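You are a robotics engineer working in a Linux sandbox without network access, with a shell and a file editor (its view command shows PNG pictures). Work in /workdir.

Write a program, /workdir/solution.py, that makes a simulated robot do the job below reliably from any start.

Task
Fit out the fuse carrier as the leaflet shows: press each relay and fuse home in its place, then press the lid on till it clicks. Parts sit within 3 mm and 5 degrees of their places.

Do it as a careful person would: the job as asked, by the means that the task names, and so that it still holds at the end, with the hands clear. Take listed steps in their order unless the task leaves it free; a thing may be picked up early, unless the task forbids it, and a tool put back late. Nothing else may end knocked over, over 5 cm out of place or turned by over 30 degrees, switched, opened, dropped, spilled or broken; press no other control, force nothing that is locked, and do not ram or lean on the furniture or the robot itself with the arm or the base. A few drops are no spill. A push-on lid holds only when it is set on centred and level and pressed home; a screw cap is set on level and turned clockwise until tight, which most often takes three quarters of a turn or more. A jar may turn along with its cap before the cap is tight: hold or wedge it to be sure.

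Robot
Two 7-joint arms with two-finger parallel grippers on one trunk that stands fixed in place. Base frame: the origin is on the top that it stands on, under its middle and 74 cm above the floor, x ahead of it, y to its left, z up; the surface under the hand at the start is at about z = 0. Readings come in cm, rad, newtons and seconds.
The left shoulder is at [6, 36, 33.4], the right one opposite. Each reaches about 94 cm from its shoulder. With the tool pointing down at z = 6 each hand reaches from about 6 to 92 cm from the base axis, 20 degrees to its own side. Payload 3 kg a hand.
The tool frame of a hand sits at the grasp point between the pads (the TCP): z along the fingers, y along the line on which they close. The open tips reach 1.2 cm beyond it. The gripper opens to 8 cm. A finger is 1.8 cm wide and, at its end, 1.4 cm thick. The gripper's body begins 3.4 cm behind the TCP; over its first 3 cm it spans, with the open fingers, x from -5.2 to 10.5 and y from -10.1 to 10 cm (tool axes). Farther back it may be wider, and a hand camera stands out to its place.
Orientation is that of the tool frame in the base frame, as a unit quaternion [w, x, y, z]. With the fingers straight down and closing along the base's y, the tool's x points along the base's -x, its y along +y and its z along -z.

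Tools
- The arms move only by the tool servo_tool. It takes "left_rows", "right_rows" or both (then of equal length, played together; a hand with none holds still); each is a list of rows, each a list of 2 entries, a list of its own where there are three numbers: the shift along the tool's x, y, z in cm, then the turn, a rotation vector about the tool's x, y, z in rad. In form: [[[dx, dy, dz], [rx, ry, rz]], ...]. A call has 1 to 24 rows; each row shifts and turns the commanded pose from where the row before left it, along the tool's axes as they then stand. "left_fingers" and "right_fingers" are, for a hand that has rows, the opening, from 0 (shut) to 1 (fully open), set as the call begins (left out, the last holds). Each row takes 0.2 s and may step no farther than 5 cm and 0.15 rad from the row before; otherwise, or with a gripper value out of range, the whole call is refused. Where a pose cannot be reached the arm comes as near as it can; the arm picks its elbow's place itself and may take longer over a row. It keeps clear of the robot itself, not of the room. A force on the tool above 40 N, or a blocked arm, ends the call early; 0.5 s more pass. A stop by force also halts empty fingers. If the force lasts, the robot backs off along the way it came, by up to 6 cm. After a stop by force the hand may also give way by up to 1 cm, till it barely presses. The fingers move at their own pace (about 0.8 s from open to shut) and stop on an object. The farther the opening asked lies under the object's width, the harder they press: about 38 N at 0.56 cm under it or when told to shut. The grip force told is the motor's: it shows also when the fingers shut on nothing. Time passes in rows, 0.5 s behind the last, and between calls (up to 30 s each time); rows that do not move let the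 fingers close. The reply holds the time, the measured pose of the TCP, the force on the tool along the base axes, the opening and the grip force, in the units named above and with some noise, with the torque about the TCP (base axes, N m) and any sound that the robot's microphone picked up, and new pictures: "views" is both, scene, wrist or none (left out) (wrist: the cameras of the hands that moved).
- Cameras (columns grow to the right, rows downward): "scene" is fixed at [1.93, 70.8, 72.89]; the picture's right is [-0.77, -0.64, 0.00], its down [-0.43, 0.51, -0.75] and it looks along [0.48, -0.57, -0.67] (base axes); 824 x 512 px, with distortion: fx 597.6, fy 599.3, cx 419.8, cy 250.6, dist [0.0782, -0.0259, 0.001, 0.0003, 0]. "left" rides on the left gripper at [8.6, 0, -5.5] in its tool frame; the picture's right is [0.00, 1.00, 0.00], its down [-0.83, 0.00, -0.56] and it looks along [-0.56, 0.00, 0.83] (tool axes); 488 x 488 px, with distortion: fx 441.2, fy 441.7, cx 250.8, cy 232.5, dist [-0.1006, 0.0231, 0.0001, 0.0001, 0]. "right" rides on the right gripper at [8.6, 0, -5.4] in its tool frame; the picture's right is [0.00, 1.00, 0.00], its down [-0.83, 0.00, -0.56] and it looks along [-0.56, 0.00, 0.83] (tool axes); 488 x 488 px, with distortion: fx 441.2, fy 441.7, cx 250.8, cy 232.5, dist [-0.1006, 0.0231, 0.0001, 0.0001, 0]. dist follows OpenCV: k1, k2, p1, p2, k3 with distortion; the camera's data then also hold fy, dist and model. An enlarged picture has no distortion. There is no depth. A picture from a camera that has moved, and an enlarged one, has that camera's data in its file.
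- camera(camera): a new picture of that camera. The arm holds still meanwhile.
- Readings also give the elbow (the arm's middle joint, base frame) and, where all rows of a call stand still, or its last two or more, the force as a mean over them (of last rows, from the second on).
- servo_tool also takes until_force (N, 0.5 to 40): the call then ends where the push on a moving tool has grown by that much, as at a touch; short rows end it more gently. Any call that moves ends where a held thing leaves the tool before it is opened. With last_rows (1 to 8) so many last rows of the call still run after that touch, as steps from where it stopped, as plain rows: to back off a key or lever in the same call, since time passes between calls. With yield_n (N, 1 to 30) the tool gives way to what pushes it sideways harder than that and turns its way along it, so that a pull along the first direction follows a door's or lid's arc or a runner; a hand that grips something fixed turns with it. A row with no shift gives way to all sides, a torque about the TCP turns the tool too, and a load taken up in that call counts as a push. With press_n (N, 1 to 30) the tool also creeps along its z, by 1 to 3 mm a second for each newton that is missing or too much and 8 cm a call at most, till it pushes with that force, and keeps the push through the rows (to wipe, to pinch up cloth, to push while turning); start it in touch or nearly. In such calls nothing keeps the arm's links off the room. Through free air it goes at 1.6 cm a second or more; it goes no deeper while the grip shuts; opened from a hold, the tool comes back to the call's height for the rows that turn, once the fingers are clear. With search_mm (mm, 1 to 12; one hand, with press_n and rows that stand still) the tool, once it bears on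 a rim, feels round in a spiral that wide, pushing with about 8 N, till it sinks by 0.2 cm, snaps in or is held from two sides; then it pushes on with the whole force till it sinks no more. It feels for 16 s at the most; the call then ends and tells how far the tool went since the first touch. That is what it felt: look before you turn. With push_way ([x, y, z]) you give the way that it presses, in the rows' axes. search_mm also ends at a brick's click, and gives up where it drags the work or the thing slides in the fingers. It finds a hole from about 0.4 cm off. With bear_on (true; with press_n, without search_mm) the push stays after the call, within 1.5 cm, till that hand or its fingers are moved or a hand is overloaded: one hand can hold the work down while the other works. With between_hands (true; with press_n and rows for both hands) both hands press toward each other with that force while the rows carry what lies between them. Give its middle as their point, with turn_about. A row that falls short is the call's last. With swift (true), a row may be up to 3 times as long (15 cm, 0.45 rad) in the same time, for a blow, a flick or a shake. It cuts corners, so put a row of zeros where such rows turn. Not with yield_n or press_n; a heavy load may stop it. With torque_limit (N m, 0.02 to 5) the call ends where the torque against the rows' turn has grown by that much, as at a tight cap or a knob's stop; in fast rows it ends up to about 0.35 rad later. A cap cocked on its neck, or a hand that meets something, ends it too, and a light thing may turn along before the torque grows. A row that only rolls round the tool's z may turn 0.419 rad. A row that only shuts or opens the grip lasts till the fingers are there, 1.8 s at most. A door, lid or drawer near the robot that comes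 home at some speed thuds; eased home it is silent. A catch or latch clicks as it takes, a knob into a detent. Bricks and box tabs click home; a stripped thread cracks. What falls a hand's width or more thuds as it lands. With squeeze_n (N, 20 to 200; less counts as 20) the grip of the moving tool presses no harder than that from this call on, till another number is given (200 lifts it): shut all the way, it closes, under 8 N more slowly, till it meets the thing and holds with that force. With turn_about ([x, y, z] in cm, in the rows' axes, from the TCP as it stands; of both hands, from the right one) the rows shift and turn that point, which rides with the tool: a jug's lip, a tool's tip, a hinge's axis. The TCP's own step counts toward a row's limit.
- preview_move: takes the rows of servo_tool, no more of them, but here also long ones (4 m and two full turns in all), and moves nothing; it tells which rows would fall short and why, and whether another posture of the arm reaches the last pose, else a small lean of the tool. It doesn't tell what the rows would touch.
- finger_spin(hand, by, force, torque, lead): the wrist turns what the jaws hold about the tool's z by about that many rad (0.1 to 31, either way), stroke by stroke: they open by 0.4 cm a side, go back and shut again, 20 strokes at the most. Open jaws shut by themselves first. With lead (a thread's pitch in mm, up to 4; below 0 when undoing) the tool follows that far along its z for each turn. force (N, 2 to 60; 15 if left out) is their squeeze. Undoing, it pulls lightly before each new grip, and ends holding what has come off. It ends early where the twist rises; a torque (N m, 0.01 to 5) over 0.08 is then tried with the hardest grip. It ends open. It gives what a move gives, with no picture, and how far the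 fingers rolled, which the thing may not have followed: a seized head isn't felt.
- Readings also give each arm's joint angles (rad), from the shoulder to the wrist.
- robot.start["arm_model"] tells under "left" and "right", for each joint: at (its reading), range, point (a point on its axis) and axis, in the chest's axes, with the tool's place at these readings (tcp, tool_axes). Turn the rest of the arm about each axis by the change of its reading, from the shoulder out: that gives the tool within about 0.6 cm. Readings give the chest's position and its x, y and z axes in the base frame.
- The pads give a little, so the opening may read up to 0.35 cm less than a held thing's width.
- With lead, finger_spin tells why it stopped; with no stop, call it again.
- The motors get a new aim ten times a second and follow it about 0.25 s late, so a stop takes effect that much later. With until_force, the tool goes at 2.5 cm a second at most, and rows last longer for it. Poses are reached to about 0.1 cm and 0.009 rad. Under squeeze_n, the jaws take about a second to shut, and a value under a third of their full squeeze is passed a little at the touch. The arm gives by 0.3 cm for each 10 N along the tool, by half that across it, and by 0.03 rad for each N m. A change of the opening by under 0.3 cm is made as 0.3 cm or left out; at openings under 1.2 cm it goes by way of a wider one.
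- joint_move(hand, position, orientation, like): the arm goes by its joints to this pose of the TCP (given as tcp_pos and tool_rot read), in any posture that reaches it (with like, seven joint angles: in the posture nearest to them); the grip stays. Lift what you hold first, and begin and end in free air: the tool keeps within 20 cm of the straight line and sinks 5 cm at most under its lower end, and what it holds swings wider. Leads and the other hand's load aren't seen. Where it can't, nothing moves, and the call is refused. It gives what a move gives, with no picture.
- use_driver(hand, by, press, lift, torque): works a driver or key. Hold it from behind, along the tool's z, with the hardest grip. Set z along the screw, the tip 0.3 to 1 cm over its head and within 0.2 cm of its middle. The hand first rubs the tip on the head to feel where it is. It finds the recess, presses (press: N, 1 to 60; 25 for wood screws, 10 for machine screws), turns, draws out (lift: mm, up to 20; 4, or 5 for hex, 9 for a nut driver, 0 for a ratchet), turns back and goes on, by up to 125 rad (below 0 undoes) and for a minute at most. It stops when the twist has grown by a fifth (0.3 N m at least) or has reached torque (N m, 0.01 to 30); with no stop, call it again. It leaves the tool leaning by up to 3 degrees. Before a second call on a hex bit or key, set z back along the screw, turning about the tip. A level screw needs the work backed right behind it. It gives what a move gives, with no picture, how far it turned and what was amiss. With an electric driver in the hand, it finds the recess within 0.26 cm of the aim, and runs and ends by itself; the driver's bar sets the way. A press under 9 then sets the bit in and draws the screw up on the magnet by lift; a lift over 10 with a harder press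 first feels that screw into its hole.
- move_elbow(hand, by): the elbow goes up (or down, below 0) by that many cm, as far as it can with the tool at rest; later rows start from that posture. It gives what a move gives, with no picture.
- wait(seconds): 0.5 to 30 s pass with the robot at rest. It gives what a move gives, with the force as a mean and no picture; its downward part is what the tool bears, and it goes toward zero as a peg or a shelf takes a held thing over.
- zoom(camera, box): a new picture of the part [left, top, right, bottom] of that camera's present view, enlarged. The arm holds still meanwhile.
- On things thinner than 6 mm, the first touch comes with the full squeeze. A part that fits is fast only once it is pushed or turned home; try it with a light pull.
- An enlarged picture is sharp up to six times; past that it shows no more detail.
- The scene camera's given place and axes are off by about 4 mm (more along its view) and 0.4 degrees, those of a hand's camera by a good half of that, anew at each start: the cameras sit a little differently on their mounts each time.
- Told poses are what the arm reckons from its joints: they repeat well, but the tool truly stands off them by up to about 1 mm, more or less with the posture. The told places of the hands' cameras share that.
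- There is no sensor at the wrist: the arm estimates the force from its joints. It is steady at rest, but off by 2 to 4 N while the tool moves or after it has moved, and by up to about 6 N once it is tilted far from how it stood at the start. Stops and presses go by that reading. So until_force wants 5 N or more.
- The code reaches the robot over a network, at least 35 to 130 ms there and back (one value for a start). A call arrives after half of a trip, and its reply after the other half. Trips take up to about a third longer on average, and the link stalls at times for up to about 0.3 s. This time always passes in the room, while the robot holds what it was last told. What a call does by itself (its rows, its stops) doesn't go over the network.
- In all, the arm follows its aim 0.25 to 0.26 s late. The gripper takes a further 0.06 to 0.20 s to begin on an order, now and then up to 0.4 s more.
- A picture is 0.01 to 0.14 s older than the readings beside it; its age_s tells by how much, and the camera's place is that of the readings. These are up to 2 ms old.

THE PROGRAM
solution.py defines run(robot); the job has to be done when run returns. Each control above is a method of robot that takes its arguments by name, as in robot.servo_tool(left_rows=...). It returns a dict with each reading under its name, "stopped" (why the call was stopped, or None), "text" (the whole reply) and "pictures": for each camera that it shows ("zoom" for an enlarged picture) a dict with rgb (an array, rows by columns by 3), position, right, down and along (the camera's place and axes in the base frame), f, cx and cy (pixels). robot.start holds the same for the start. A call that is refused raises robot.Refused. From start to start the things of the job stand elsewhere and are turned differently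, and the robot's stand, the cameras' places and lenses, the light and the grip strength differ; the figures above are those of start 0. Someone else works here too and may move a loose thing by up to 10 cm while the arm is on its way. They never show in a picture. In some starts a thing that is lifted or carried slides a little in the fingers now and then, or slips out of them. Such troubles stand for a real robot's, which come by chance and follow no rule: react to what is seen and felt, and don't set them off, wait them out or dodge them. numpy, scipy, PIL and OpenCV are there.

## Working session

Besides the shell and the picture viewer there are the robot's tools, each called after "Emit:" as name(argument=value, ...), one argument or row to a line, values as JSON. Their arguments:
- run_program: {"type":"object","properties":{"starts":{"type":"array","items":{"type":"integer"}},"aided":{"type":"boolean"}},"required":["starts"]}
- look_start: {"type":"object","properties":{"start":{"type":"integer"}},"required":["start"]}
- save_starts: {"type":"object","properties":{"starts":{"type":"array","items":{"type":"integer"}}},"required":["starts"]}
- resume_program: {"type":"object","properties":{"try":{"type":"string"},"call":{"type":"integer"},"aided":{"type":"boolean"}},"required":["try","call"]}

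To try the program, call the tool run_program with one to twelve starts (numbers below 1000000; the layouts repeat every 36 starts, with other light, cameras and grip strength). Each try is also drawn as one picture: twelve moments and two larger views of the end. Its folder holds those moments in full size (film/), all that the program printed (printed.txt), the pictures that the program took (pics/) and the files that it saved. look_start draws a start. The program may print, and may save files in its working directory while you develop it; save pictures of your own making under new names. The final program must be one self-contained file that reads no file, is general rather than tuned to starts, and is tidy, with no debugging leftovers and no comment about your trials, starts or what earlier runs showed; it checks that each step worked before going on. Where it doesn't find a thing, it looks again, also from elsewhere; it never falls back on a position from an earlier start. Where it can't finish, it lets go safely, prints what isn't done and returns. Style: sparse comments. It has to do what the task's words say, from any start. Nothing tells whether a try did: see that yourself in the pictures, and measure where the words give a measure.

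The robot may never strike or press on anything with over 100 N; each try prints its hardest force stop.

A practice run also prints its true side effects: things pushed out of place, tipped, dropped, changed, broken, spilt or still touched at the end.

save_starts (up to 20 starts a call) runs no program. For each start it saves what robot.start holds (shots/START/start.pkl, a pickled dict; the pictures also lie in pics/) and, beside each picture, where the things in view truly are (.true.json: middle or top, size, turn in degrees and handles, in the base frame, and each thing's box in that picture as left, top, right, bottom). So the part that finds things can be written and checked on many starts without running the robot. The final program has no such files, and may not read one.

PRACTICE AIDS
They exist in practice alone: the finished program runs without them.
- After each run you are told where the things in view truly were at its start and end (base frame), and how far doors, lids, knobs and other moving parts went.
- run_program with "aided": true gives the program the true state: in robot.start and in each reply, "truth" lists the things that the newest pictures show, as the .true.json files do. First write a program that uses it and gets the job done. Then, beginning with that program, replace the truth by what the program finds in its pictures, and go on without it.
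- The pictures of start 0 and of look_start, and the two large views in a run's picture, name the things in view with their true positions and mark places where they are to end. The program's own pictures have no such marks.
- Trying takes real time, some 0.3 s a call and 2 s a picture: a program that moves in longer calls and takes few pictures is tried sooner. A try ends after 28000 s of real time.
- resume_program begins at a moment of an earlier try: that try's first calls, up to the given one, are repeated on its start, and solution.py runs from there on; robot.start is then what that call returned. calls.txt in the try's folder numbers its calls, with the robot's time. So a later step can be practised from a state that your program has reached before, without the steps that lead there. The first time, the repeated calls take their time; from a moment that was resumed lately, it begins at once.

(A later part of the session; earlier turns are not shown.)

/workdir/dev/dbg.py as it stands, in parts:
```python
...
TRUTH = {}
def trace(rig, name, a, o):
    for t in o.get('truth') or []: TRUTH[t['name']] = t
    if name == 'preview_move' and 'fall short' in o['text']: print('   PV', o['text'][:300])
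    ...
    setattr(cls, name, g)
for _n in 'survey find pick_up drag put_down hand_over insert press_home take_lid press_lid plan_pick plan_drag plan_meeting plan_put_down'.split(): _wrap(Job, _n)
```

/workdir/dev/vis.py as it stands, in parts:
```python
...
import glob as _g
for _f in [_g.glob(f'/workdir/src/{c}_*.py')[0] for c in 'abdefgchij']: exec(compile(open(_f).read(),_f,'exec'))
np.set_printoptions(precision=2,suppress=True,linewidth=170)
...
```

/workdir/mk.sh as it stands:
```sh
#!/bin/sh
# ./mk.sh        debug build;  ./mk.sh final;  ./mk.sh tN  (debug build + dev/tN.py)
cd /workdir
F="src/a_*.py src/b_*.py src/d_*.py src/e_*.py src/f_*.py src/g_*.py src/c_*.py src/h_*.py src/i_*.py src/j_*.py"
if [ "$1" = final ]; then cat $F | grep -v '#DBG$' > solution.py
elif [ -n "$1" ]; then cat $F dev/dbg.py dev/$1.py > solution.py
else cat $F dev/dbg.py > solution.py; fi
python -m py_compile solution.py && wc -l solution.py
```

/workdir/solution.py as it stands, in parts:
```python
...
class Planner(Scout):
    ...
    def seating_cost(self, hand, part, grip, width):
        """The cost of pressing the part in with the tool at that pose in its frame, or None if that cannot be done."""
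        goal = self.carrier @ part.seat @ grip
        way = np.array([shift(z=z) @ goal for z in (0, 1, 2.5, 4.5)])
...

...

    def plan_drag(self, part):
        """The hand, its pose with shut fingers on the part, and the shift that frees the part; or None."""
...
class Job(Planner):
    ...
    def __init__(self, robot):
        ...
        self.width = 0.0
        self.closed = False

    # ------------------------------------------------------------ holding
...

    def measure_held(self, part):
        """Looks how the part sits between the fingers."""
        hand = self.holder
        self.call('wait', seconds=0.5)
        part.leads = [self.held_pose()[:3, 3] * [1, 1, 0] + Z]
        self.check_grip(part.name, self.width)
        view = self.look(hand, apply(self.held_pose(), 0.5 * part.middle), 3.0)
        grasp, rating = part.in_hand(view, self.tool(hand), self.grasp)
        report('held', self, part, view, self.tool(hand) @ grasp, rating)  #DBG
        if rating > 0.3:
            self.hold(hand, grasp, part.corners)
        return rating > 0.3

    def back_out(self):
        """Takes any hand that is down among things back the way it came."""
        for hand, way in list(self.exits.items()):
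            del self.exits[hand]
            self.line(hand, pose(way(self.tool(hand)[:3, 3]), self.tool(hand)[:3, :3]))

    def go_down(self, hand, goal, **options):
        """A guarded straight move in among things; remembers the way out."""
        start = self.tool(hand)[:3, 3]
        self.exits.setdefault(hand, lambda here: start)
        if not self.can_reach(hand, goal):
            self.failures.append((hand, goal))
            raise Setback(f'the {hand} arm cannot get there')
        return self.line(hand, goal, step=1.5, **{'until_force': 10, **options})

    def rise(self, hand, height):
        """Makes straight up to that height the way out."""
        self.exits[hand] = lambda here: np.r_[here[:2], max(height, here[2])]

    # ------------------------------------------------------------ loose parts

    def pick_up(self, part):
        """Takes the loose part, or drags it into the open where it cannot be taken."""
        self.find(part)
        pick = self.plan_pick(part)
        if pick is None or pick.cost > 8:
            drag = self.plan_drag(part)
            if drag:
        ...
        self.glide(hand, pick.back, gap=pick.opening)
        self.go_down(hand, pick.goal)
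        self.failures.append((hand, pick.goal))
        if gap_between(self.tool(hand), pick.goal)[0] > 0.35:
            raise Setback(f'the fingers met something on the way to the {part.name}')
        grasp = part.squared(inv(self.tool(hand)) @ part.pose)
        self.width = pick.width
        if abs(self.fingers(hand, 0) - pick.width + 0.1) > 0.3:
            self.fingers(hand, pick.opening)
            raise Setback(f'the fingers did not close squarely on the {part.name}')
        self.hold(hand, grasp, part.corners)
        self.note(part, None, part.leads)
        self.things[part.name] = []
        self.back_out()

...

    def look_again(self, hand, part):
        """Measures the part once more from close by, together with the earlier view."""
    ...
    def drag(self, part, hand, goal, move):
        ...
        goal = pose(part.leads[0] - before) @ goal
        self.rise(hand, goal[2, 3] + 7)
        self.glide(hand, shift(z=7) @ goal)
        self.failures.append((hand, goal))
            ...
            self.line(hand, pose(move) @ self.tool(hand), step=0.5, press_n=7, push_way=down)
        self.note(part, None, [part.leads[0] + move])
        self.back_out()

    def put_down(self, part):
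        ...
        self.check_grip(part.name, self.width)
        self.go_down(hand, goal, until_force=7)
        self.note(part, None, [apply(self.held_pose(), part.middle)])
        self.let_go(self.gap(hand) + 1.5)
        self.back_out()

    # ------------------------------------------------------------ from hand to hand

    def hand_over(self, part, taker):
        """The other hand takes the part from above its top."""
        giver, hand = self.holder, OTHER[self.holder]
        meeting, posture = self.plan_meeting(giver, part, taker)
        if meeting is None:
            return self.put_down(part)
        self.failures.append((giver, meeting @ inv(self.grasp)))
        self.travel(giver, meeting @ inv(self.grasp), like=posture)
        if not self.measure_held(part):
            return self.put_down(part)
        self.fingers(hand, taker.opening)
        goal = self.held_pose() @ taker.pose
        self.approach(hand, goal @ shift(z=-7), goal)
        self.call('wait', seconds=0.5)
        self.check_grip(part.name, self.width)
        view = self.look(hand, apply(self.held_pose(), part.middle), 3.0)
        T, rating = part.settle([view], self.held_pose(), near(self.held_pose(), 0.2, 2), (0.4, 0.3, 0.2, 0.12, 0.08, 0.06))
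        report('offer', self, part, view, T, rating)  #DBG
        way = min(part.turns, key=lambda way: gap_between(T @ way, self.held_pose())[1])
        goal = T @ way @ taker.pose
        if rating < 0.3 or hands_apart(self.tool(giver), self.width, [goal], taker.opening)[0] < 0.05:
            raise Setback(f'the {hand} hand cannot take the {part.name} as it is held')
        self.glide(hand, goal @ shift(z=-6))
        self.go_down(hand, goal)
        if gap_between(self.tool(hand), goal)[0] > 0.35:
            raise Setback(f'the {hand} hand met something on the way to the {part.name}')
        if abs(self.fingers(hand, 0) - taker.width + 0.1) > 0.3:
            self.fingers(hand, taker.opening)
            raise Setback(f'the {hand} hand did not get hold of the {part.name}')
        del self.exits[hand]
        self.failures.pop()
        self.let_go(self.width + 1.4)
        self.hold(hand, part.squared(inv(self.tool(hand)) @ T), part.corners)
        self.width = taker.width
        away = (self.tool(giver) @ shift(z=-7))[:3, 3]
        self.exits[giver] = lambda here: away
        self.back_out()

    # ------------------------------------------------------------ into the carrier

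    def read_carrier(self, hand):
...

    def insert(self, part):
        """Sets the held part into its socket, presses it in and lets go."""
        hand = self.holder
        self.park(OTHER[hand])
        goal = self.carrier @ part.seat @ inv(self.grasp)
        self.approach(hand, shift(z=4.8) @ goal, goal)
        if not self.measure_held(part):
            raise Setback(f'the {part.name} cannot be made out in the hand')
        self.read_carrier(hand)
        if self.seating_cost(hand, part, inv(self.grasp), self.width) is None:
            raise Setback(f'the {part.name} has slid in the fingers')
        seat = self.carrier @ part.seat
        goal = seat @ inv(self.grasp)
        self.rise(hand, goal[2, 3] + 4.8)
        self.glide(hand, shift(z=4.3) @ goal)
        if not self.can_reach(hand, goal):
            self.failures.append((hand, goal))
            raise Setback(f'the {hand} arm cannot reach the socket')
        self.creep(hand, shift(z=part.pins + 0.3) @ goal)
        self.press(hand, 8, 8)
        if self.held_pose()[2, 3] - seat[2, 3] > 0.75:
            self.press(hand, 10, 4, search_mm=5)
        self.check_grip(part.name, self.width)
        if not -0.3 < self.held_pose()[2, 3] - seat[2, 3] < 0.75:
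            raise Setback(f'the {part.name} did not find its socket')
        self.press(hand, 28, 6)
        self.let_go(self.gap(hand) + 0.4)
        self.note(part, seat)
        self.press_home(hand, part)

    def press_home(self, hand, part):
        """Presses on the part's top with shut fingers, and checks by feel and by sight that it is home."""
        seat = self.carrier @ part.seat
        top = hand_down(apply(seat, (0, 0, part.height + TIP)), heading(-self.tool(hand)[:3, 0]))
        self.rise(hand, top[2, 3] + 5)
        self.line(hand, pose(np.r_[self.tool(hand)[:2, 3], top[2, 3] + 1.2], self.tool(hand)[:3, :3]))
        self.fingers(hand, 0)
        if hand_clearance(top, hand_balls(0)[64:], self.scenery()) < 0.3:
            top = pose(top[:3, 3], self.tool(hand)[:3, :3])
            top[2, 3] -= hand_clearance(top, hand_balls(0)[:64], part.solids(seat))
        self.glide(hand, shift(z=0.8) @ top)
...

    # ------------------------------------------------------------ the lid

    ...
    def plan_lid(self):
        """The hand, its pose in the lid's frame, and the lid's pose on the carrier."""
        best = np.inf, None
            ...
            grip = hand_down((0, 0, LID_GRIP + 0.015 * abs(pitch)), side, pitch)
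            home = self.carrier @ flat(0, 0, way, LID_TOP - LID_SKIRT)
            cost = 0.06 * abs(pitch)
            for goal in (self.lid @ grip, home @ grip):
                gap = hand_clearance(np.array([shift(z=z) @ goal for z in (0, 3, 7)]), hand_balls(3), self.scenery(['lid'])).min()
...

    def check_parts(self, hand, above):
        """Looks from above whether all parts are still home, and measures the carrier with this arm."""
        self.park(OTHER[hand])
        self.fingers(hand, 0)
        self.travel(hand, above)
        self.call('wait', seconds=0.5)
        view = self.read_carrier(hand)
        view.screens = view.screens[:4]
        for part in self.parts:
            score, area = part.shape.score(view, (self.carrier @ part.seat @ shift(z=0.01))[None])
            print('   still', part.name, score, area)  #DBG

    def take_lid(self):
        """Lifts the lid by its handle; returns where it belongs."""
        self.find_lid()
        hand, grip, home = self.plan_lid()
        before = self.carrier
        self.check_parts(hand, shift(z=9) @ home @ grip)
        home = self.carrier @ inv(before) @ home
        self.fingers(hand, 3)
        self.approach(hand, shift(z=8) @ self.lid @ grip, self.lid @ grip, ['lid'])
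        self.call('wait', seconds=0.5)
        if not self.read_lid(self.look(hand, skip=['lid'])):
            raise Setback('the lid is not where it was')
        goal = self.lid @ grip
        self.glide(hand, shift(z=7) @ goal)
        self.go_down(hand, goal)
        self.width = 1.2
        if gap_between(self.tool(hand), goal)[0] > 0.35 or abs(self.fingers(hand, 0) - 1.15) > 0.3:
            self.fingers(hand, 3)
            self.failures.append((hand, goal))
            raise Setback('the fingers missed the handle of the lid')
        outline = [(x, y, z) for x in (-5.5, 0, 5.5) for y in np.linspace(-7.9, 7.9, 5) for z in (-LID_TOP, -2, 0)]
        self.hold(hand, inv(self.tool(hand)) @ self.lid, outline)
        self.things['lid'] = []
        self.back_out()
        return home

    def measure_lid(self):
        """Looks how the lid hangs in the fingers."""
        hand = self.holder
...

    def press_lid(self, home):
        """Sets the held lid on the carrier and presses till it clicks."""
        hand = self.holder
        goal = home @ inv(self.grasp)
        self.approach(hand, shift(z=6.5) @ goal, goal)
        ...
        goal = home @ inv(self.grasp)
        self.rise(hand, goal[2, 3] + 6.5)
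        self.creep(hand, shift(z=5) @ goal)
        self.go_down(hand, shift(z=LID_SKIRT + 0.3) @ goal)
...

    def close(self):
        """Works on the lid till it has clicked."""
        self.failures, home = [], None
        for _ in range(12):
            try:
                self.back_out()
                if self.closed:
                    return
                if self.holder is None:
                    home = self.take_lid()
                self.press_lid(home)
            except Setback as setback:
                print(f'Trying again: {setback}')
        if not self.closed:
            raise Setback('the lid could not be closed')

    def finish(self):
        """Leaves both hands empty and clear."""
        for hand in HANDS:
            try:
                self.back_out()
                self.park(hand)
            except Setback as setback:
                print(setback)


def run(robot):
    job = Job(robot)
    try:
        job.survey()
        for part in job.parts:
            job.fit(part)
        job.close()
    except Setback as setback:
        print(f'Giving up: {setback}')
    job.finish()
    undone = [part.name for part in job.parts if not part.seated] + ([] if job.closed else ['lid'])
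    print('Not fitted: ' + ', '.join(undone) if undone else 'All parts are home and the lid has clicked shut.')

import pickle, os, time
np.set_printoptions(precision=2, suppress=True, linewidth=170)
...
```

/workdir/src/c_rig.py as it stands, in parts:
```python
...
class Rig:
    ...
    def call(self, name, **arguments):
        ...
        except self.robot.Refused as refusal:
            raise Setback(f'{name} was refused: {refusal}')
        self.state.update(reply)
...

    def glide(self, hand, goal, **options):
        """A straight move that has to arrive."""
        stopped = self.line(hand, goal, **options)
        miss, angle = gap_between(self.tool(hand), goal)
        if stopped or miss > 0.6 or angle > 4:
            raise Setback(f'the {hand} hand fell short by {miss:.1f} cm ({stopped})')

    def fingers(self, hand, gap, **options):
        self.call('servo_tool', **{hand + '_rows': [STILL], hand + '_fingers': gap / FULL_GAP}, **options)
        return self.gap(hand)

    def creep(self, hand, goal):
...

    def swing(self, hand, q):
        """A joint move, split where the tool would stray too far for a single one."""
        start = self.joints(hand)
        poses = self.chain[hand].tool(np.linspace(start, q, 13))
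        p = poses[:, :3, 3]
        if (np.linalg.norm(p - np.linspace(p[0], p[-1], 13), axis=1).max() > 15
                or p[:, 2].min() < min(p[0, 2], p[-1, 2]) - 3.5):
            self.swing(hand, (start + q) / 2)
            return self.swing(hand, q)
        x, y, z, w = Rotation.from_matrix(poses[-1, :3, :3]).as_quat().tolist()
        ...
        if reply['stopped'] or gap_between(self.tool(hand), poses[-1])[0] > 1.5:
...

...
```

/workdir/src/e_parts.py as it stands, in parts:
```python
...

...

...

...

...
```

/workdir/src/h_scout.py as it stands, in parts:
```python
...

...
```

```bash
cd /workdir && python - <<'E'
import re
def sub(f,a,b,n=1):
    s=open(f).read(); assert s.count(a)>=1,(f,a); open(f,'w').write(s.replace(a,b) if n==0 else s.replace(a,b,n))
def between(f,a,b,new):
    s=open(f).read(); i=s.index(a); j=s.index(b,i); open(f,'w').write(s[:i]+new+s[j:])
C='src/c_rig.py'
between(C,'    def glide(self','    def fingers(','''    def glide(self, hand, goal, **options):
        """A straight move that has to arrive; rows count from the commanded pose, which a push leaves too deep."""
        for _ in range(3):
            stopped = self.line(hand, goal, **options)
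            miss, angle = gap_between(self.tool(hand), goal)
            if stopped or miss < 0.3:
                break
        if miss > 0.6 or angle > 4:
            raise Setback(f'the {hand} hand fell short by {miss:.1f} cm ({stopped})')

''')
between(C,'    def swing(self','    def travel(','''    def swing(self, hand, q):
        """A joint move, in halves where the tool would stray too far or the robot finds no way for a single one."""
        start = self.joints(hand)
        poses = self.chain[hand].tool(np.linspace(start, q, 13))
        p = poses[:, :3, 3]
        if np.linalg.norm(p - np.linspace(p[0], p[-1], 13), axis=1).max() < 15 and p[:, 2].min() > min(p[[0, -1], 2]) - 3.5:
            x, y, z, w = Rotation.from_matrix(poses[-1, :3, :3]).as_quat().tolist()
            try:
                reply = self.call('joint_move', hand=hand, position=p[-1].tolist(), orientation=[w, x, y, z], like=q.tolist())
            except Setback:
                if np.abs(q - start).max() < 0.4:
                    return self.glide(hand, poses[-1], until_force=15)
            else:
                if reply['stopped'] or gap_between(self.tool(hand), poses[-1])[0] > 1.5:
                    raise Setback(f'the {hand} arm did not arrive ({reply["stopped"]})')
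                if np.abs(self.joints(hand) - q).max() > 1.0:
                    raise Setback(f'the {hand} arm took another posture')
                return None
        self.swing(hand, (start + q) / 2)
        return self.swing(hand, q)

''')
sub(C,"            raise Setback(f'{name} was refused: {refusal}')","            print('   REFUSED', name, refusal, np.array(arguments.get('like', 0)))  #DBG\n            raise Setback(f'{name} was refused: {refusal}')")
P='src/e_parts.py'
between(P,'    def in_hand(self','    def stripe(','''    def in_hand(self, view, tool, grasp, doubt=0.06):
        """The pose in the tool frame of the part that was last held so and may have slid, and its rating."""
        steps = np.array(list(itertools.product(np.linspace(-0.9, 0.9, 7), np.linspace(-0.9, 0.9, 7), np.linspace(-32, 32, 9))))
        guesses = np.array([shift(x, 0, z) @ turn(Y, angle) @ grasp for x, z, angle in steps])
        scores = self.shape.score(view, tool @ guesses)[0] - np.abs(steps) @ [0.3, 0.3, 0.01]
        held, fits = near(tool, (0.4, doubt, 0.4), (1.2, 7, 1.2)), []
        for guess, bonus in ((grasp, 0.08), (guesses[scores.argmax()], 0.0)):
            T, rating = self.settle([view], tool @ guess, lambda P: held(P @ inv(guess)), (0.3, 0.25, 0.18, 0.12, 0.08, 0.06), 0)
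            fits.append((inv(tool) @ T, rating + bonus))
        return max(fits, key=lambda fit: fit[1])

    def in_socket(self, view, seat):
        """The pose of the part if it is in that socket, home or not, and its rating."""
        fits = [self.settle([view], T, near(T, (0.15, 0.15, 0.12), 3), pins=0) for T in (seat, shift(z=0.5) @ seat)]
        return max(fits, key=lambda fit: fit[1])

''')
between(P,'    def settle(self','        T, support = self.shape.fit(views, T @ way','''    def settle(self, views, T, prior, reaches=(0.5, 0.35, 0.25, 0.18, 0.12, 0.08), pins=1):
        """Refines the pose T and rates it from 0 to about 1; a relay's stripe and pins vote on which way round it is."""
        T, _ = self.shape.fit(views, T, prior, reaches[:2])
        poses = np.array([T @ way for way in self.turns])
        votes = sum(pins * self.shape.score(view, poses)[0] + self.stripe(view, poses) for view in views)
        way = self.turns[votes.argmax()] if self.kind == 'relay' and votes.max() > votes[0] + 0.5 * (1 - pins) else BASE
''')
sub(P,'''    def locate(self, view, pixel, supports):
        """The pose of the loose part around that pixel, and how well it explains the picture."""
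        fits = []
''','''    def locate(self, view, pixel, supports):
        """The pose of the loose part around that pixel, and how well it explains the picture."""
        fits = []
''')
S='src/h_scout.py'
sub(S,'''                T, rating = part.locate(view, pixel, self.supports())
''','''                T, rating = part.locate(view, pixel, self.supports())
                if np.linalg.norm(apply(T, part.middle) - apply(self.socket(part), part.middle)) < 3:
                    T, rating = max((T, rating), part.in_socket(view, self.socket(part)), key=lambda fit: fit[1])
''')
sub(S,'''    def note_carrier(self, T):''','''    def socket(self, part):
        return self.carrier @ part.seat

    def socketed(self, part):
        """Whether the part was last seen with its pins in its socket."""
        if part.pose is None:
            return False
        off = inv(self.socket(part)) @ part.pose
        return (np.abs(off[:3, 3]) < (0.4, 0.4, 0.8)).all() and min(gap_between(off, way)[1] for way in part.twins) < 10

    def note_carrier(self, T):''')
sub(P,"            self.rests = [turn(Y, 90) @ T for T in self.turns]","            self.twins = [BASE]\n            self.rests = [turn(Y, 90) @ T for T in self.turns]")
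sub(P,"            self.turns = [BASE, turn(Z, 180)]","            self.turns = self.twins = [BASE, turn(Z, 180)]")
E
grep -n "turning" src/*.py
```

```text
src/j_job.py:129:            T, rating = part.settle([view], T, part.lying(part.levelled(T)), turning=False)
src/j_job.py:132:            T, rating = part.settle([view], both, near(both, 0.3, 2), turning=False)
```

```bash
cd /workdir && cat > tmp/ed.py <<'E'
def sub(f,a,b,n=1):
    s=open(f).read(); assert s.count(a)>=1,(f,a); open(f,'w').write(s.replace(a,b) if n==0 else s.replace(a,b,n))
def between(f,a,b,new):
    s=open(f).read(); i=s.index(a); j=s.index(b,i) if b else len(s); open(f,'w').write(s[:i]+new+s[j:])
A,B,C,D,P,F,G,S,I,J=['/workdir/src/'+n+'.py' for n in 'a_math b_kin c_rig d_vision e_parts f_fixed g_grips h_scout i_plan j_job'.split()]
E
python - <<'E'
exec(open('tmp/ed.py').read())
sub(J,'turning=False','pins=0',0)
sub(C,"            if stopped or miss < 0.3:\n","            if miss < 0.3 or (stopped and 'left the tool' not in stopped):\n")
between(J,'    def measure_held(self','    # ------------------------------------------------------------ loose parts','''    def measure_held(self, part):
        """Looks how the part sits between the fingers; tells whether it could be made out."""
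        hand = self.holder
        self.call('wait', seconds=0.5)
        self.check_grip(part.name, self.width)
        part.leads = [self.held_pose()[:3, 3] * [1, 1, 0] + Z]
        view = self.look(hand, apply(self.held_pose(), 0.5 * part.middle), 3.0)
        grasp, rating = part.in_hand(view, self.tool(hand), self.grasp)
        report('held', self, part, view, self.tool(hand) @ grasp, rating)  #DBG
        if rating > 0.35:
            self.hold(hand, grasp, part.corners)
        return rating > 0.35

    def way_out(self, hand, way, point):
        """Notes that the hand has to go along that way, till level with the point, before it travels."""
        self.exits[hand] = way, way @ point

    def back_out(self):
        for hand in list(self.exits):
            (way, end), T = self.exits.pop(hand), self.tool(hand)
            self.glide(hand, pose(way * max(end - way @ T[:3, 3], 0)) @ T)

    def approach(self, hand, above, goal, skip=()):
        try:
            self.travel(hand, above, steps_between(above, goal, 3), skip)
        except Setback:
            self.failures.append((hand, goal))
            raise

    def go_down(self, hand, goal, newtons=10):
        """A guarded straight move in among things; tells whether it arrived."""
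        start = self.tool(hand)[:3, 3]
        if hand not in self.exits:
            self.way_out(hand, unit(start - goal[:3, 3]), start)
        if not self.can_reach(hand, goal):
            self.failures.append((hand, goal))
            raise Setback(f'the {hand} arm cannot get there')
        self.line(hand, goal, step=1.5, until_force=newtons)
        return gap_between(self.tool(hand), goal)[0] < 0.35

    def grip(self, hand, width, opening, name):
        """Shuts the fingers on a thing of that width."""
        if abs(self.fingers(hand, 0) - width + 0.08) > 0.3:
            self.fingers(hand, opening)
            raise Setback(f'the {hand} hand did not close squarely on the {name}')

''')
sub(J,'''        self.find(part)
        pick = self.plan_pick(part)''','''        pick = self.plan_pick(part)''')
between(J,'        self.go_down(hand, pick.goal)','    def look_again(','''        self.failures.append((hand, pick.goal))
        if not self.go_down(hand, pick.goal):
            raise Setback(f'the fingers met something on the way to the {part.name}')
        grasp = part.squared(inv(self.tool(hand)) @ part.pose)
        self.grip(hand, pick.width, pick.opening, part.name)
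        self.hold(hand, grasp, part.corners)
        self.width = pick.width
        self.note(part, None, part.leads)
        self.things[part.name] = []

''')
sub(J,"        self.rise(hand, goal[2, 3] + 7)\n","        self.way_out(hand, Z, goal[:3, 3] + 7 * Z)\n")
sub(J,"        self.note(part, None, [part.leads[0] + move])\n        self.back_out()\n","        self.note(part, None, [part.leads[0] + move])\n")
sub(J,"self.go_down(hand, goal, until_force=7)","self.go_down(hand, goal, 7)")
sub(J,"        self.let_go(self.gap(hand) + 1.5)\n        self.back_out()\n","        self.let_go(self.gap(hand) + 1.5)\n")
between(J,'    def hand_over(self','    # ------------------------------------------------------------ into the carrier','''    def hand_over(self, part, taker):
        """The other hand takes the part from above its top."""
        giver, hand = self.holder, OTHER[self.holder]
        meeting, posture = self.plan_meeting(giver, part, taker)
        if meeting is None:
            return self.put_down(part)
        self.failures.append((giver, meeting @ inv(self.grasp)))
        self.travel(giver, meeting @ inv(self.grasp), like=posture)
        self.measure_held(part)
        for _ in range(3):
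            taker = self.takeover(giver, part, inv(self.grasp), self.width, {})
            if taker is None:
                return self.put_down(part)
            goal = self.held_pose() @ taker.pose
            self.fingers(hand, taker.opening)
            self.approach(hand, goal @ shift(z=-7), goal)
            self.call('wait', seconds=0.5)
            self.check_grip(part.name, self.width)
            view = self.look(hand, apply(self.held_pose(), part.middle), 3.0)
            grasp, rating = part.in_hand(view, self.tool(giver), self.grasp, 0.2)
            report('offer', self, part, view, self.tool(giver) @ grasp, rating)  #DBG
            if rating < 0.35:
                raise Setback(f'the {hand} camera cannot make out the {part.name}')
            if np.less(gap_between(grasp, self.grasp), (0.35, 4)).all():
                break
            self.hold(giver, part.squared(grasp), part.corners)
        else:
            raise Setback(f'the {part.name} does not keep still')
        T = self.tool(giver) @ grasp
        self.glide(hand, T @ taker.pose @ shift(z=-6))
        if not self.go_down(hand, T @ taker.pose):
            raise Setback(f'the {hand} hand met something on the way to the {part.name}')
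        self.grip(hand, taker.width, taker.opening, part.name)
        self.failures.pop()
        self.let_go(self.width + 1.4)
        self.hold(hand, part.squared(inv(self.tool(hand)) @ T), part.corners)
        self.width, self.exits = taker.width, {}
        return self.way_out(giver, -self.tool(giver)[:3, 2], apply(self.tool(giver), -7 * Z))

''')
between(J,'    def insert(self','    # ------------------------------------------------------------ the lid','''    def insert(self, part):
        """Sets the held part into its socket, presses it in and lets go."""
        hand = self.holder
        self.park(OTHER[hand])
        goal = self.socket(part) @ inv(self.grasp)
        self.approach(hand, shift(z=4.8) @ goal, goal)
        if not self.measure_held(part):
            raise Setback(f'the {part.name} cannot be made out in the hand')
        self.read_carrier(hand)
        if self.seating_cost(hand, part, inv(self.grasp), self.width) is None:
            raise Setback(f'the {part.name} has slid in the fingers')
        seat = self.socket(part)
        goal = seat @ inv(self.grasp)
        self.way_out(hand, Z, goal[:3, 3] + 4.8 * Z)
        self.glide(hand, shift(z=4.3) @ goal)
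        if not self.can_reach(hand, goal):
            self.failures.append((hand, goal))
            raise Setback(f'the {hand} arm cannot reach the socket')
        self.creep(hand, shift(z=part.pins + 0.3) @ goal)
        heard = self.press(hand, 8, 8)
        if self.held_pose()[2, 3] - seat[2, 3] > 0.8:
            heard += self.press(hand, 10, 4, search_mm=5)
        self.check_grip(part.name, self.width)
        if not -0.3 < self.held_pose()[2, 3] - seat[2, 3] < 0.8:
            raise Setback(f'the {part.name} did not find its socket')
        heard += self.press(hand, 28, 6)
        self.note(part, seat)
        self.let_go(self.gap(hand) + 0.4)
        self.back_out()
        part.seated = self.looks_socketed(hand, part) and 'snap' in heard

    def press_home(self, part):
        """Presses on the top of the socketed part with shut fingers, and checks by feel and by sight that it is home."""
        hand, goal = self.plan_push(apply(self.socket(part), (0, 0, part.height + TIP)))
        self.park(OTHER[hand])
        self.fingers(hand, 0)
        self.approach(hand, shift(z=5) @ goal, goal, [part.name])
        if not self.looks_socketed(hand, part):
            raise Setback(f'the {part.name} is not in its socket')
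        goal[:2, 3] = apply(part.pose, part.height * Z)[:2]
        self.way_out(hand, Z, goal[:3, 3] + 5 * Z)
        self.creep(hand, shift(z=1.1) @ goal)
        self.press(hand, 28, 12)
        if self.tool(hand)[2, 3] - goal[2, 3] > 0.25:
            self.line(hand, shift(z=-0.3) @ self.tool(hand), step=0.1)
        proud = self.tool(hand)[2, 3] - goal[2, 3]
        print('   proud', round(proud, 2))  #DBG
        self.back_out()
        part.seated = self.looks_socketed(hand, part) and abs(proud) < 0.27

    def looks_socketed(self, hand, part):
        view = self.look(hand, apply(self.socket(part), part.middle), 3.0, skip=[part.name])
        T, rating = part.in_socket(view, self.socket(part))
        report('seated', self, part, view, T, rating)  #DBG
        self.note(part, T if rating > 0.35 else None, [T[:3, 3]])
        return self.socketed(part)

    def pass_on(self, part):
        """Takes the held part a step on: into its socket, into the other hand, or back onto the bench."""
        self.measure_held(part)
        if self.seating_cost(self.holder, part, inv(self.grasp), self.width) is not None:
            return self.insert(part)
        taker = self.takeover(self.holder, part, inv(self.grasp), self.width, {})
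        return self.hand_over(part, taker) if taker else self.put_down(part)

    def fit(self, part):
        """Works on the part till it is home."""
        self.failures, self.held, misses, pushes = [], part, 0, 0
        for _ in range(40):
            try:
                self.back_out()
                snapshot(self)  #DBG
                if part.seated:
                    return
                if self.holder:
                    self.put_down(part) if misses > 3 else self.pass_on(part)
                    continue
                if pushes > 2 or not self.socketed(part):
                    self.find(part)
                pushes, misses = pushes + 1 if pushes < 3 and self.socketed(part) else 0, 0
                self.press_home(part) if pushes else self.pick_up(part)
            except Setback as setback:
                print(f'Trying again: {setback}')
                misses += 1
        if not part.seated:
            raise Setback(f'the {part.name} could not be fitted')

''')
between(J,'    def check_parts(self','    def measure_lid(self','''    def check_parts(self, hand, above):
        """Looks from above whether all parts are still home, and measures the carrier with this arm."""
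        self.park(OTHER[hand])
        self.fingers(hand, 0)
        self.travel(hand, above)
        self.call('wait', seconds=0.5)
        view = self.read_carrier(hand)
        for part in self.parts:
            view.screens = [s for s in self.solids(hand, [part.name, 'carrier'])[1:] if view.covers(s)]
            score, area = part.shape.score(view, self.socket(part)[None])
            print('   still', part.name, score, area)  #DBG
            if area > 1.5 and score < 0.3 * area:
                part.seated = self.looks_socketed(hand, part)
        return all(part.seated for part in self.parts)

    def take_lid(self):
        """Lifts the lid by its handle, once all parts are seen to be home."""
        self.find_lid()
        hand, grip, self.lid_home = self.plan_lid()
        if not self.check_parts(hand, shift(z=9) @ self.carrier @ self.lid_home @ grip):
            return
        self.fingers(hand, 3)
        self.approach(hand, shift(z=8) @ self.lid @ grip, self.lid @ grip, ['lid'])
        self.call('wait', seconds=0.5)
        if not self.read_lid(self.look(hand, skip=['lid'])):
            raise Setback('the lid is not where it was')
        goal = self.lid @ grip
        self.glide(hand, shift(z=7) @ goal)
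        self.failures.append((hand, goal))
        if not self.go_down(hand, goal):
            raise Setback('the fingers met something on the way to the lid')
        self.grip(hand, 1.22, 3, 'handle of the lid')
        outline = [(x, y, z) for x in (-5.5, 0, 5.5) for y in np.linspace(-7.9, 7.9, 5) for z in (-LID_TOP, -2, 0)]
        self.hold(hand, inv(self.tool(hand)) @ self.lid, outline)
        self.width, self.things['lid'] = 1.22, []

    def put_lid_back(self):
        hand, goal = self.holder, self.lid @ inv(self.grasp)
        self.approach(hand, shift(z=7) @ goal, goal)
        self.go_down(hand, goal, 7)
        self.note_lid(self.lid)
        self.let_go(3)

''')
sub(J,"            home = self.carrier @ flat(0, 0, way, LID_TOP - LID_SKIRT)\n","            home = flat(0, 0, way, LID_TOP - LID_SKIRT)\n")
sub(J,"(self.lid @ grip, home @ grip)","(self.lid @ grip, self.carrier @ home @ grip)")
sub(J,"and the lid's pose on the carrier.","and where the lid belongs in the carrier's frame.")
sub(J,'''    def press_lid(self, home):
        """Sets the held lid on the carrier and presses till it clicks."""
        hand = self.holder
''','''    def press_lid(self):
        """Sets the held lid on the carrier and presses till it clicks."""
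        hand, home = self.holder, self.carrier @ self.lid_home
''')
sub(J,"        self.rise(hand, goal[2, 3] + 6.5)\n","        self.way_out(hand, Z, goal[:3, 3] + 6.5 * Z)\n")
between(J,'    def close(self',None,'''    def close(self):
        """Fits whatever part is not home, then works on the lid till it has clicked."""
        misses = 0
        for _ in range(16):
            for part in self.parts:
                if not part.seated:
                    self.fit(part)
                    self.failures = []
            try:
                self.back_out()
                snapshot(self)  #DBG
                if self.closed:
                    return
                if self.holder:
                    self.put_lid_back() if misses > 2 else self.press_lid()
                else:
                    misses, self.held = 0, None
                    self.take_lid()
            except Setback as setback:
                print(f'Trying again: {setback}')
                misses += 1

    def finish(self):
        """Leaves both hands empty and clear."""
        steps = [self.back_out] + 3 * [self.unload] + [self.back_out] + [lambda hand=hand: self.park(hand) for hand in HANDS]
        for step in steps:
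            try:
                step()
            except Setback as setback:
                print(setback)

    def unload(self):
        if self.holder:
            self.put_down(self.held) if self.held else self.put_lid_back()


def run(robot):
    job = Job(robot)
    try:
        job.survey()
        job.close()
    except Setback as setback:
        print(f'Giving up: {setback}')
    job.finish()
    undone = [part.name for part in job.parts if not part.seated] + ([] if job.closed else ['lid'])
    print('Not fitted: ' + ', '.join(undone) if undone else 'All parts are home and the lid has clicked shut.')
''')
sub(J,"        self.closed = False\n","        self.lid_home, self.closed = None, False\n")
sub(I,'''    def plan_drag(self''','''    def plan_push(self, point):
        """The hand and its pose for pushing straight down with the tool at that point."""
        best = np.inf, None
        for hand, yaw in itertools.product(HANDS, range(0, 360, 45)):
            goal = hand_down(point, yaw)
            strain = self.strain(hand, shift(z=5) @ goal, goal, 0)
            if strain is not None:
                cost = strain + np.dot(gap_between(self.tool(hand), goal), (0.02, 0.003)) + self.shyness(hand, goal)
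                best = min(best, (cost, (hand, goal)), key=lambda choice: choice[0])
        if best[1] is None:
            raise Setback('no hand can push there')
        return best[1]

    def plan_drag(self''')
sub(I,"goal = self.carrier @ part.seat @ grip","goal = self.socket(part) @ grip")
E
python - <<'E'
s=open('/workdir/dev/dbg.py').read()
s=s.replace("def trace(rig, name, a, o):\n","CALLS = [0]\ndef trace(rig, name, a, o):\n    CALLS[0] += 1\n")
s=s.replace("'survey find pick_up","'survey find press_home put_lid_back pick_up").replace(" insert press_home take_lid"," insert take_lid")
s+='''
KEEP = 'things carrier lid holder grasp width mount tints camera load exits clutter failures lid_home closed sights'.split()
def snapshot(job):
    st = {k: v for k, v in job.robot.start.items() if k not in ('pictures', 'text', 'truth')}
    st['pictures'] = {h: {k: (v if k != 'rgb' else np.zeros((len(v), 1))) for k, v in job.lens[h].items()} for h in HANDS}
    d = dict(start=st, state={k: v for k, v in job.state.items() if k not in ('pictures', 'text', 'truth')}, job={k: getattr(job, k) for k in KEEP},
             parts=[(p.pose, p.leads, p.seated) for p in job.parts], held=job.held and job.held.colour, calls=CALLS[0], pics=len(PICS))
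    pickle.dump(d, open(f's{CALLS[0]:04d}.pkl', 'wb')); print(f'-- call {CALLS[0]}')
class Proxy:
    def __init__(s, r, start): s.r = r; s.start = start
    def __getattr__(s, k): return getattr(s.r, k)
def restore(robot, d):
    j = Job(Proxy(robot, d['start'])); j.state.update(d['state']); j.__dict__.update(d['job'])
    for p, x in zip(j.parts, d['parts']):
        p.pose, p.leads, p.seated = x
        if p.colour == d['held']: j.held = p
    CALLS[0] = d['calls']; PICS[:] = [None] * d['pics']
    return j
'''
open('/workdir/dev/dbg.py','w').write(s)
open('/workdir/res.sh','w').write('''#!/bin/sh
# ./res.sh RUN CALL [tN]: build that resumes from snapshot; dev/tN.py may define go(job)
cd /workdir
python - "$@" <<'X'
import sys,glob,base64,zlib
f=glob.glob(f'runs/{int(sys.argv[1]):03d}_*/s{int(sys.argv[2]):04d}.pkl'); f=[x for x in f if len(sys.argv)<5 or sys.argv[4] in x]; print(f); assert len(f)==1
b=base64.b64encode(zlib.compress(open(f[0],'rb').read())).decode()
open('dev/_res.py','w').write(f"BLOB={b!r}\\nimport base64,zlib\\ndef go(job):\\n    try: job.close()\\n    except Setback as e: print('Giving up',e)\\n    job.finish()\\n"+(open(f'dev/{sys.argv[3]}.py').read() if len(sys.argv)>3 and sys.argv[3]!='-' else '')+"\\ndef run(robot):\\n    go(restore(robot,pickle.loads(zlib.decompress(base64.b64decode(BLOB)))))\\n")
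X
./mk.sh _res
''')
E
chmod +x res.sh; ./mk.sh; python -m pyflakes solution.py 2>/dev/null | head
```

```text
2022 solution.py
```

Emit:
run_program(
  starts=[0],
  aided=true,
)

```text
start 0: the program ran to its end; ended at 1230 s after 893 calls; force stops 0; side effects: none; picture: runs/021_start0/film.png
truly, at the start (base frame, cm): green fan relay middle [34.0, 41.1, 1.4], turned -33.0 degrees; yellow fuel relay middle [38.8, -5.7, 1.5], turned 0.0 degrees; grey horn relay middle [36.6, 31.5, 1.4], turned 9.0 degrees; blue maxi fuse middle [35.3, 14.1, 0.8], turned 153.0 degrees; orange maxi fuse middle [40.4, 9.5, 0.4], turned 52.0 degrees; fuse carrier lid middle [39.6, -28.3, 3.1], turned 106.0 degrees; leaflet middle [55.0, 13.4, 13.3], turned -90.0 degrees
truly, at the end (base frame, cm): fuse carrier lid middle [30.0, 3.0, 6.2], turned 90.0 degrees
.2] g 1.22  
  [1180] se r  [27.23, -1.56, 11.35] F [1.2, -1.3, -0.5] g 1.22  
   #108 seated orange r1.10 [27.22 -1.65  4.88] tilt 0 | err [ 0.02 -0.05 -0.02] tilt 0
-- call 709
-- call 709
== take_lid
  [1183] jo r  [36.63, -26.89, 25.86] F [0.7, 1.0, -1.3] g 1.22  
   lid 6 [ 39.56 -28.35   4.31] [ 0.1   0.33 15.92]
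  [1186] jo r  [29.96, -66.04, 42.03] F [2.4, 0.7, -0.8] g 1.22  
  [1187] se l {'f': 0.0} [30.0, 65.97, 42.02] F [-0.3, -1.0, -0.2] g 0.0  
  [1189] jo l  [47.84, 34.79, 29.7] F [-0.9, 0.8, -1.3] g 0.0  
  [1191] jo l  [30.0, 2.94, 18.04] F [-0.6, -1.3, -0.3] g 0.0  
   carrier left 4 [29.95  2.93  4.48] [ 0.02  0.   -0.2 ]
   still yellow FUEL relay [9.24] [12.23]
   still green FAN relay [6.03] [11.48]
   still grey HORN relay [2.59] [12.42]
   #111 seated grey r0.38 [32.37 -1.64  5.21] tilt 0 | err [-0.03 -0.04  0.01] tilt 0
   still blue 60 A fuse [2.8] [4.41]
   still red 50 A fuse [3.61] [4.33]
   still orange 40 A fuse [2.6] [4.27]
  [1194] se l {'f': 0.38} [30.04, 2.97, 18.05] F [-0.5, -1.3, 0.2] g 3.0  
  [1197] jo l  [39.55, -28.36, 13.87] F [-0.4, 0.8, -1.0] g 3.0  
   lid 6 [ 39.57 -28.5    4.52] [-0.05  0.14 15.83]
  [1199] se l  [39.56, -28.55, 13.04] F [0.4, -0.9, 0.5] g 3.0  
  [1202] se l {'until': 10.0} [39.64, -28.49, 6.11] F [-0.6, -0.6, -0.4] g 3.0  
  [1204] se l {'f': 0.0} [39.64, -28.48, 6.11] F [-0.4, -0.8, -0.5] g 1.16  
  [1205] se l  [39.6, -28.45, 12.99] F [-0.1, -0.7, -2.7] g 1.16  
-- call 727
== press_lid
  [1208] jo l  [29.98, 3.0, 15.65] F [1.0, -1.8, -2.6] g 1.16  
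   lid held 3 [ 0.06  0.01 -0.55] [ 0.01 -0.17 -0.54]
  [1210] se l  [30.02, 2.95, 14.68] F [-0.4, 0.3, -0.8] g 1.16  
  [1213] se l {'until': 10.0} [29.9, 2.91, 11.36] F [0.7, -0.4, 0.3] g 1.16  
  [1214] se l  [30.06, 2.87, 11.27] F [0.5, -0.4, -0.6] g 1.16  
  [1216] se l  [30.03, 2.88, 11.35] F [0.6, 0.5, -1.8] g 1.16  
  [1218] se l  [29.97, 2.95, 11.32] F [0.7, -0.2, -1.1] g 1.16  
  [1220] se l {'press': 8.0} [29.99, 2.87, 9.89] F [-0.1, -0.9, 6.6] g 1.16  
  [1222] se l {'press': 30.0} [30.0, 2.84, 9.75] F [-4.7, 5.3, 28.3] g 1.16  heard: snap
  [1224] se l {'f': 0.38} [30.0, 2.84, 9.75] F [-0.1, -1.1, -1.3] g 3.04  
  [1225] se l  [29.91, 2.94, 15.05] F [-0.2, -0.7, -0.7] g 3.04  
  [1226] se l  [29.95, 2.87, 16.18] F [0.9, -1.8, -0.3] g 3.04  
-- call 744
  [1228] jo l  [48.13, 33.66, 29.75] F [-0.3, -1.4, -0.7] g 3.04  
  [1230] jo l  [30.14, 65.93, 42.02] F [-1.1, -0.5, -0.9] g 3.04  
All parts are home and the lid has clicked shut.
```

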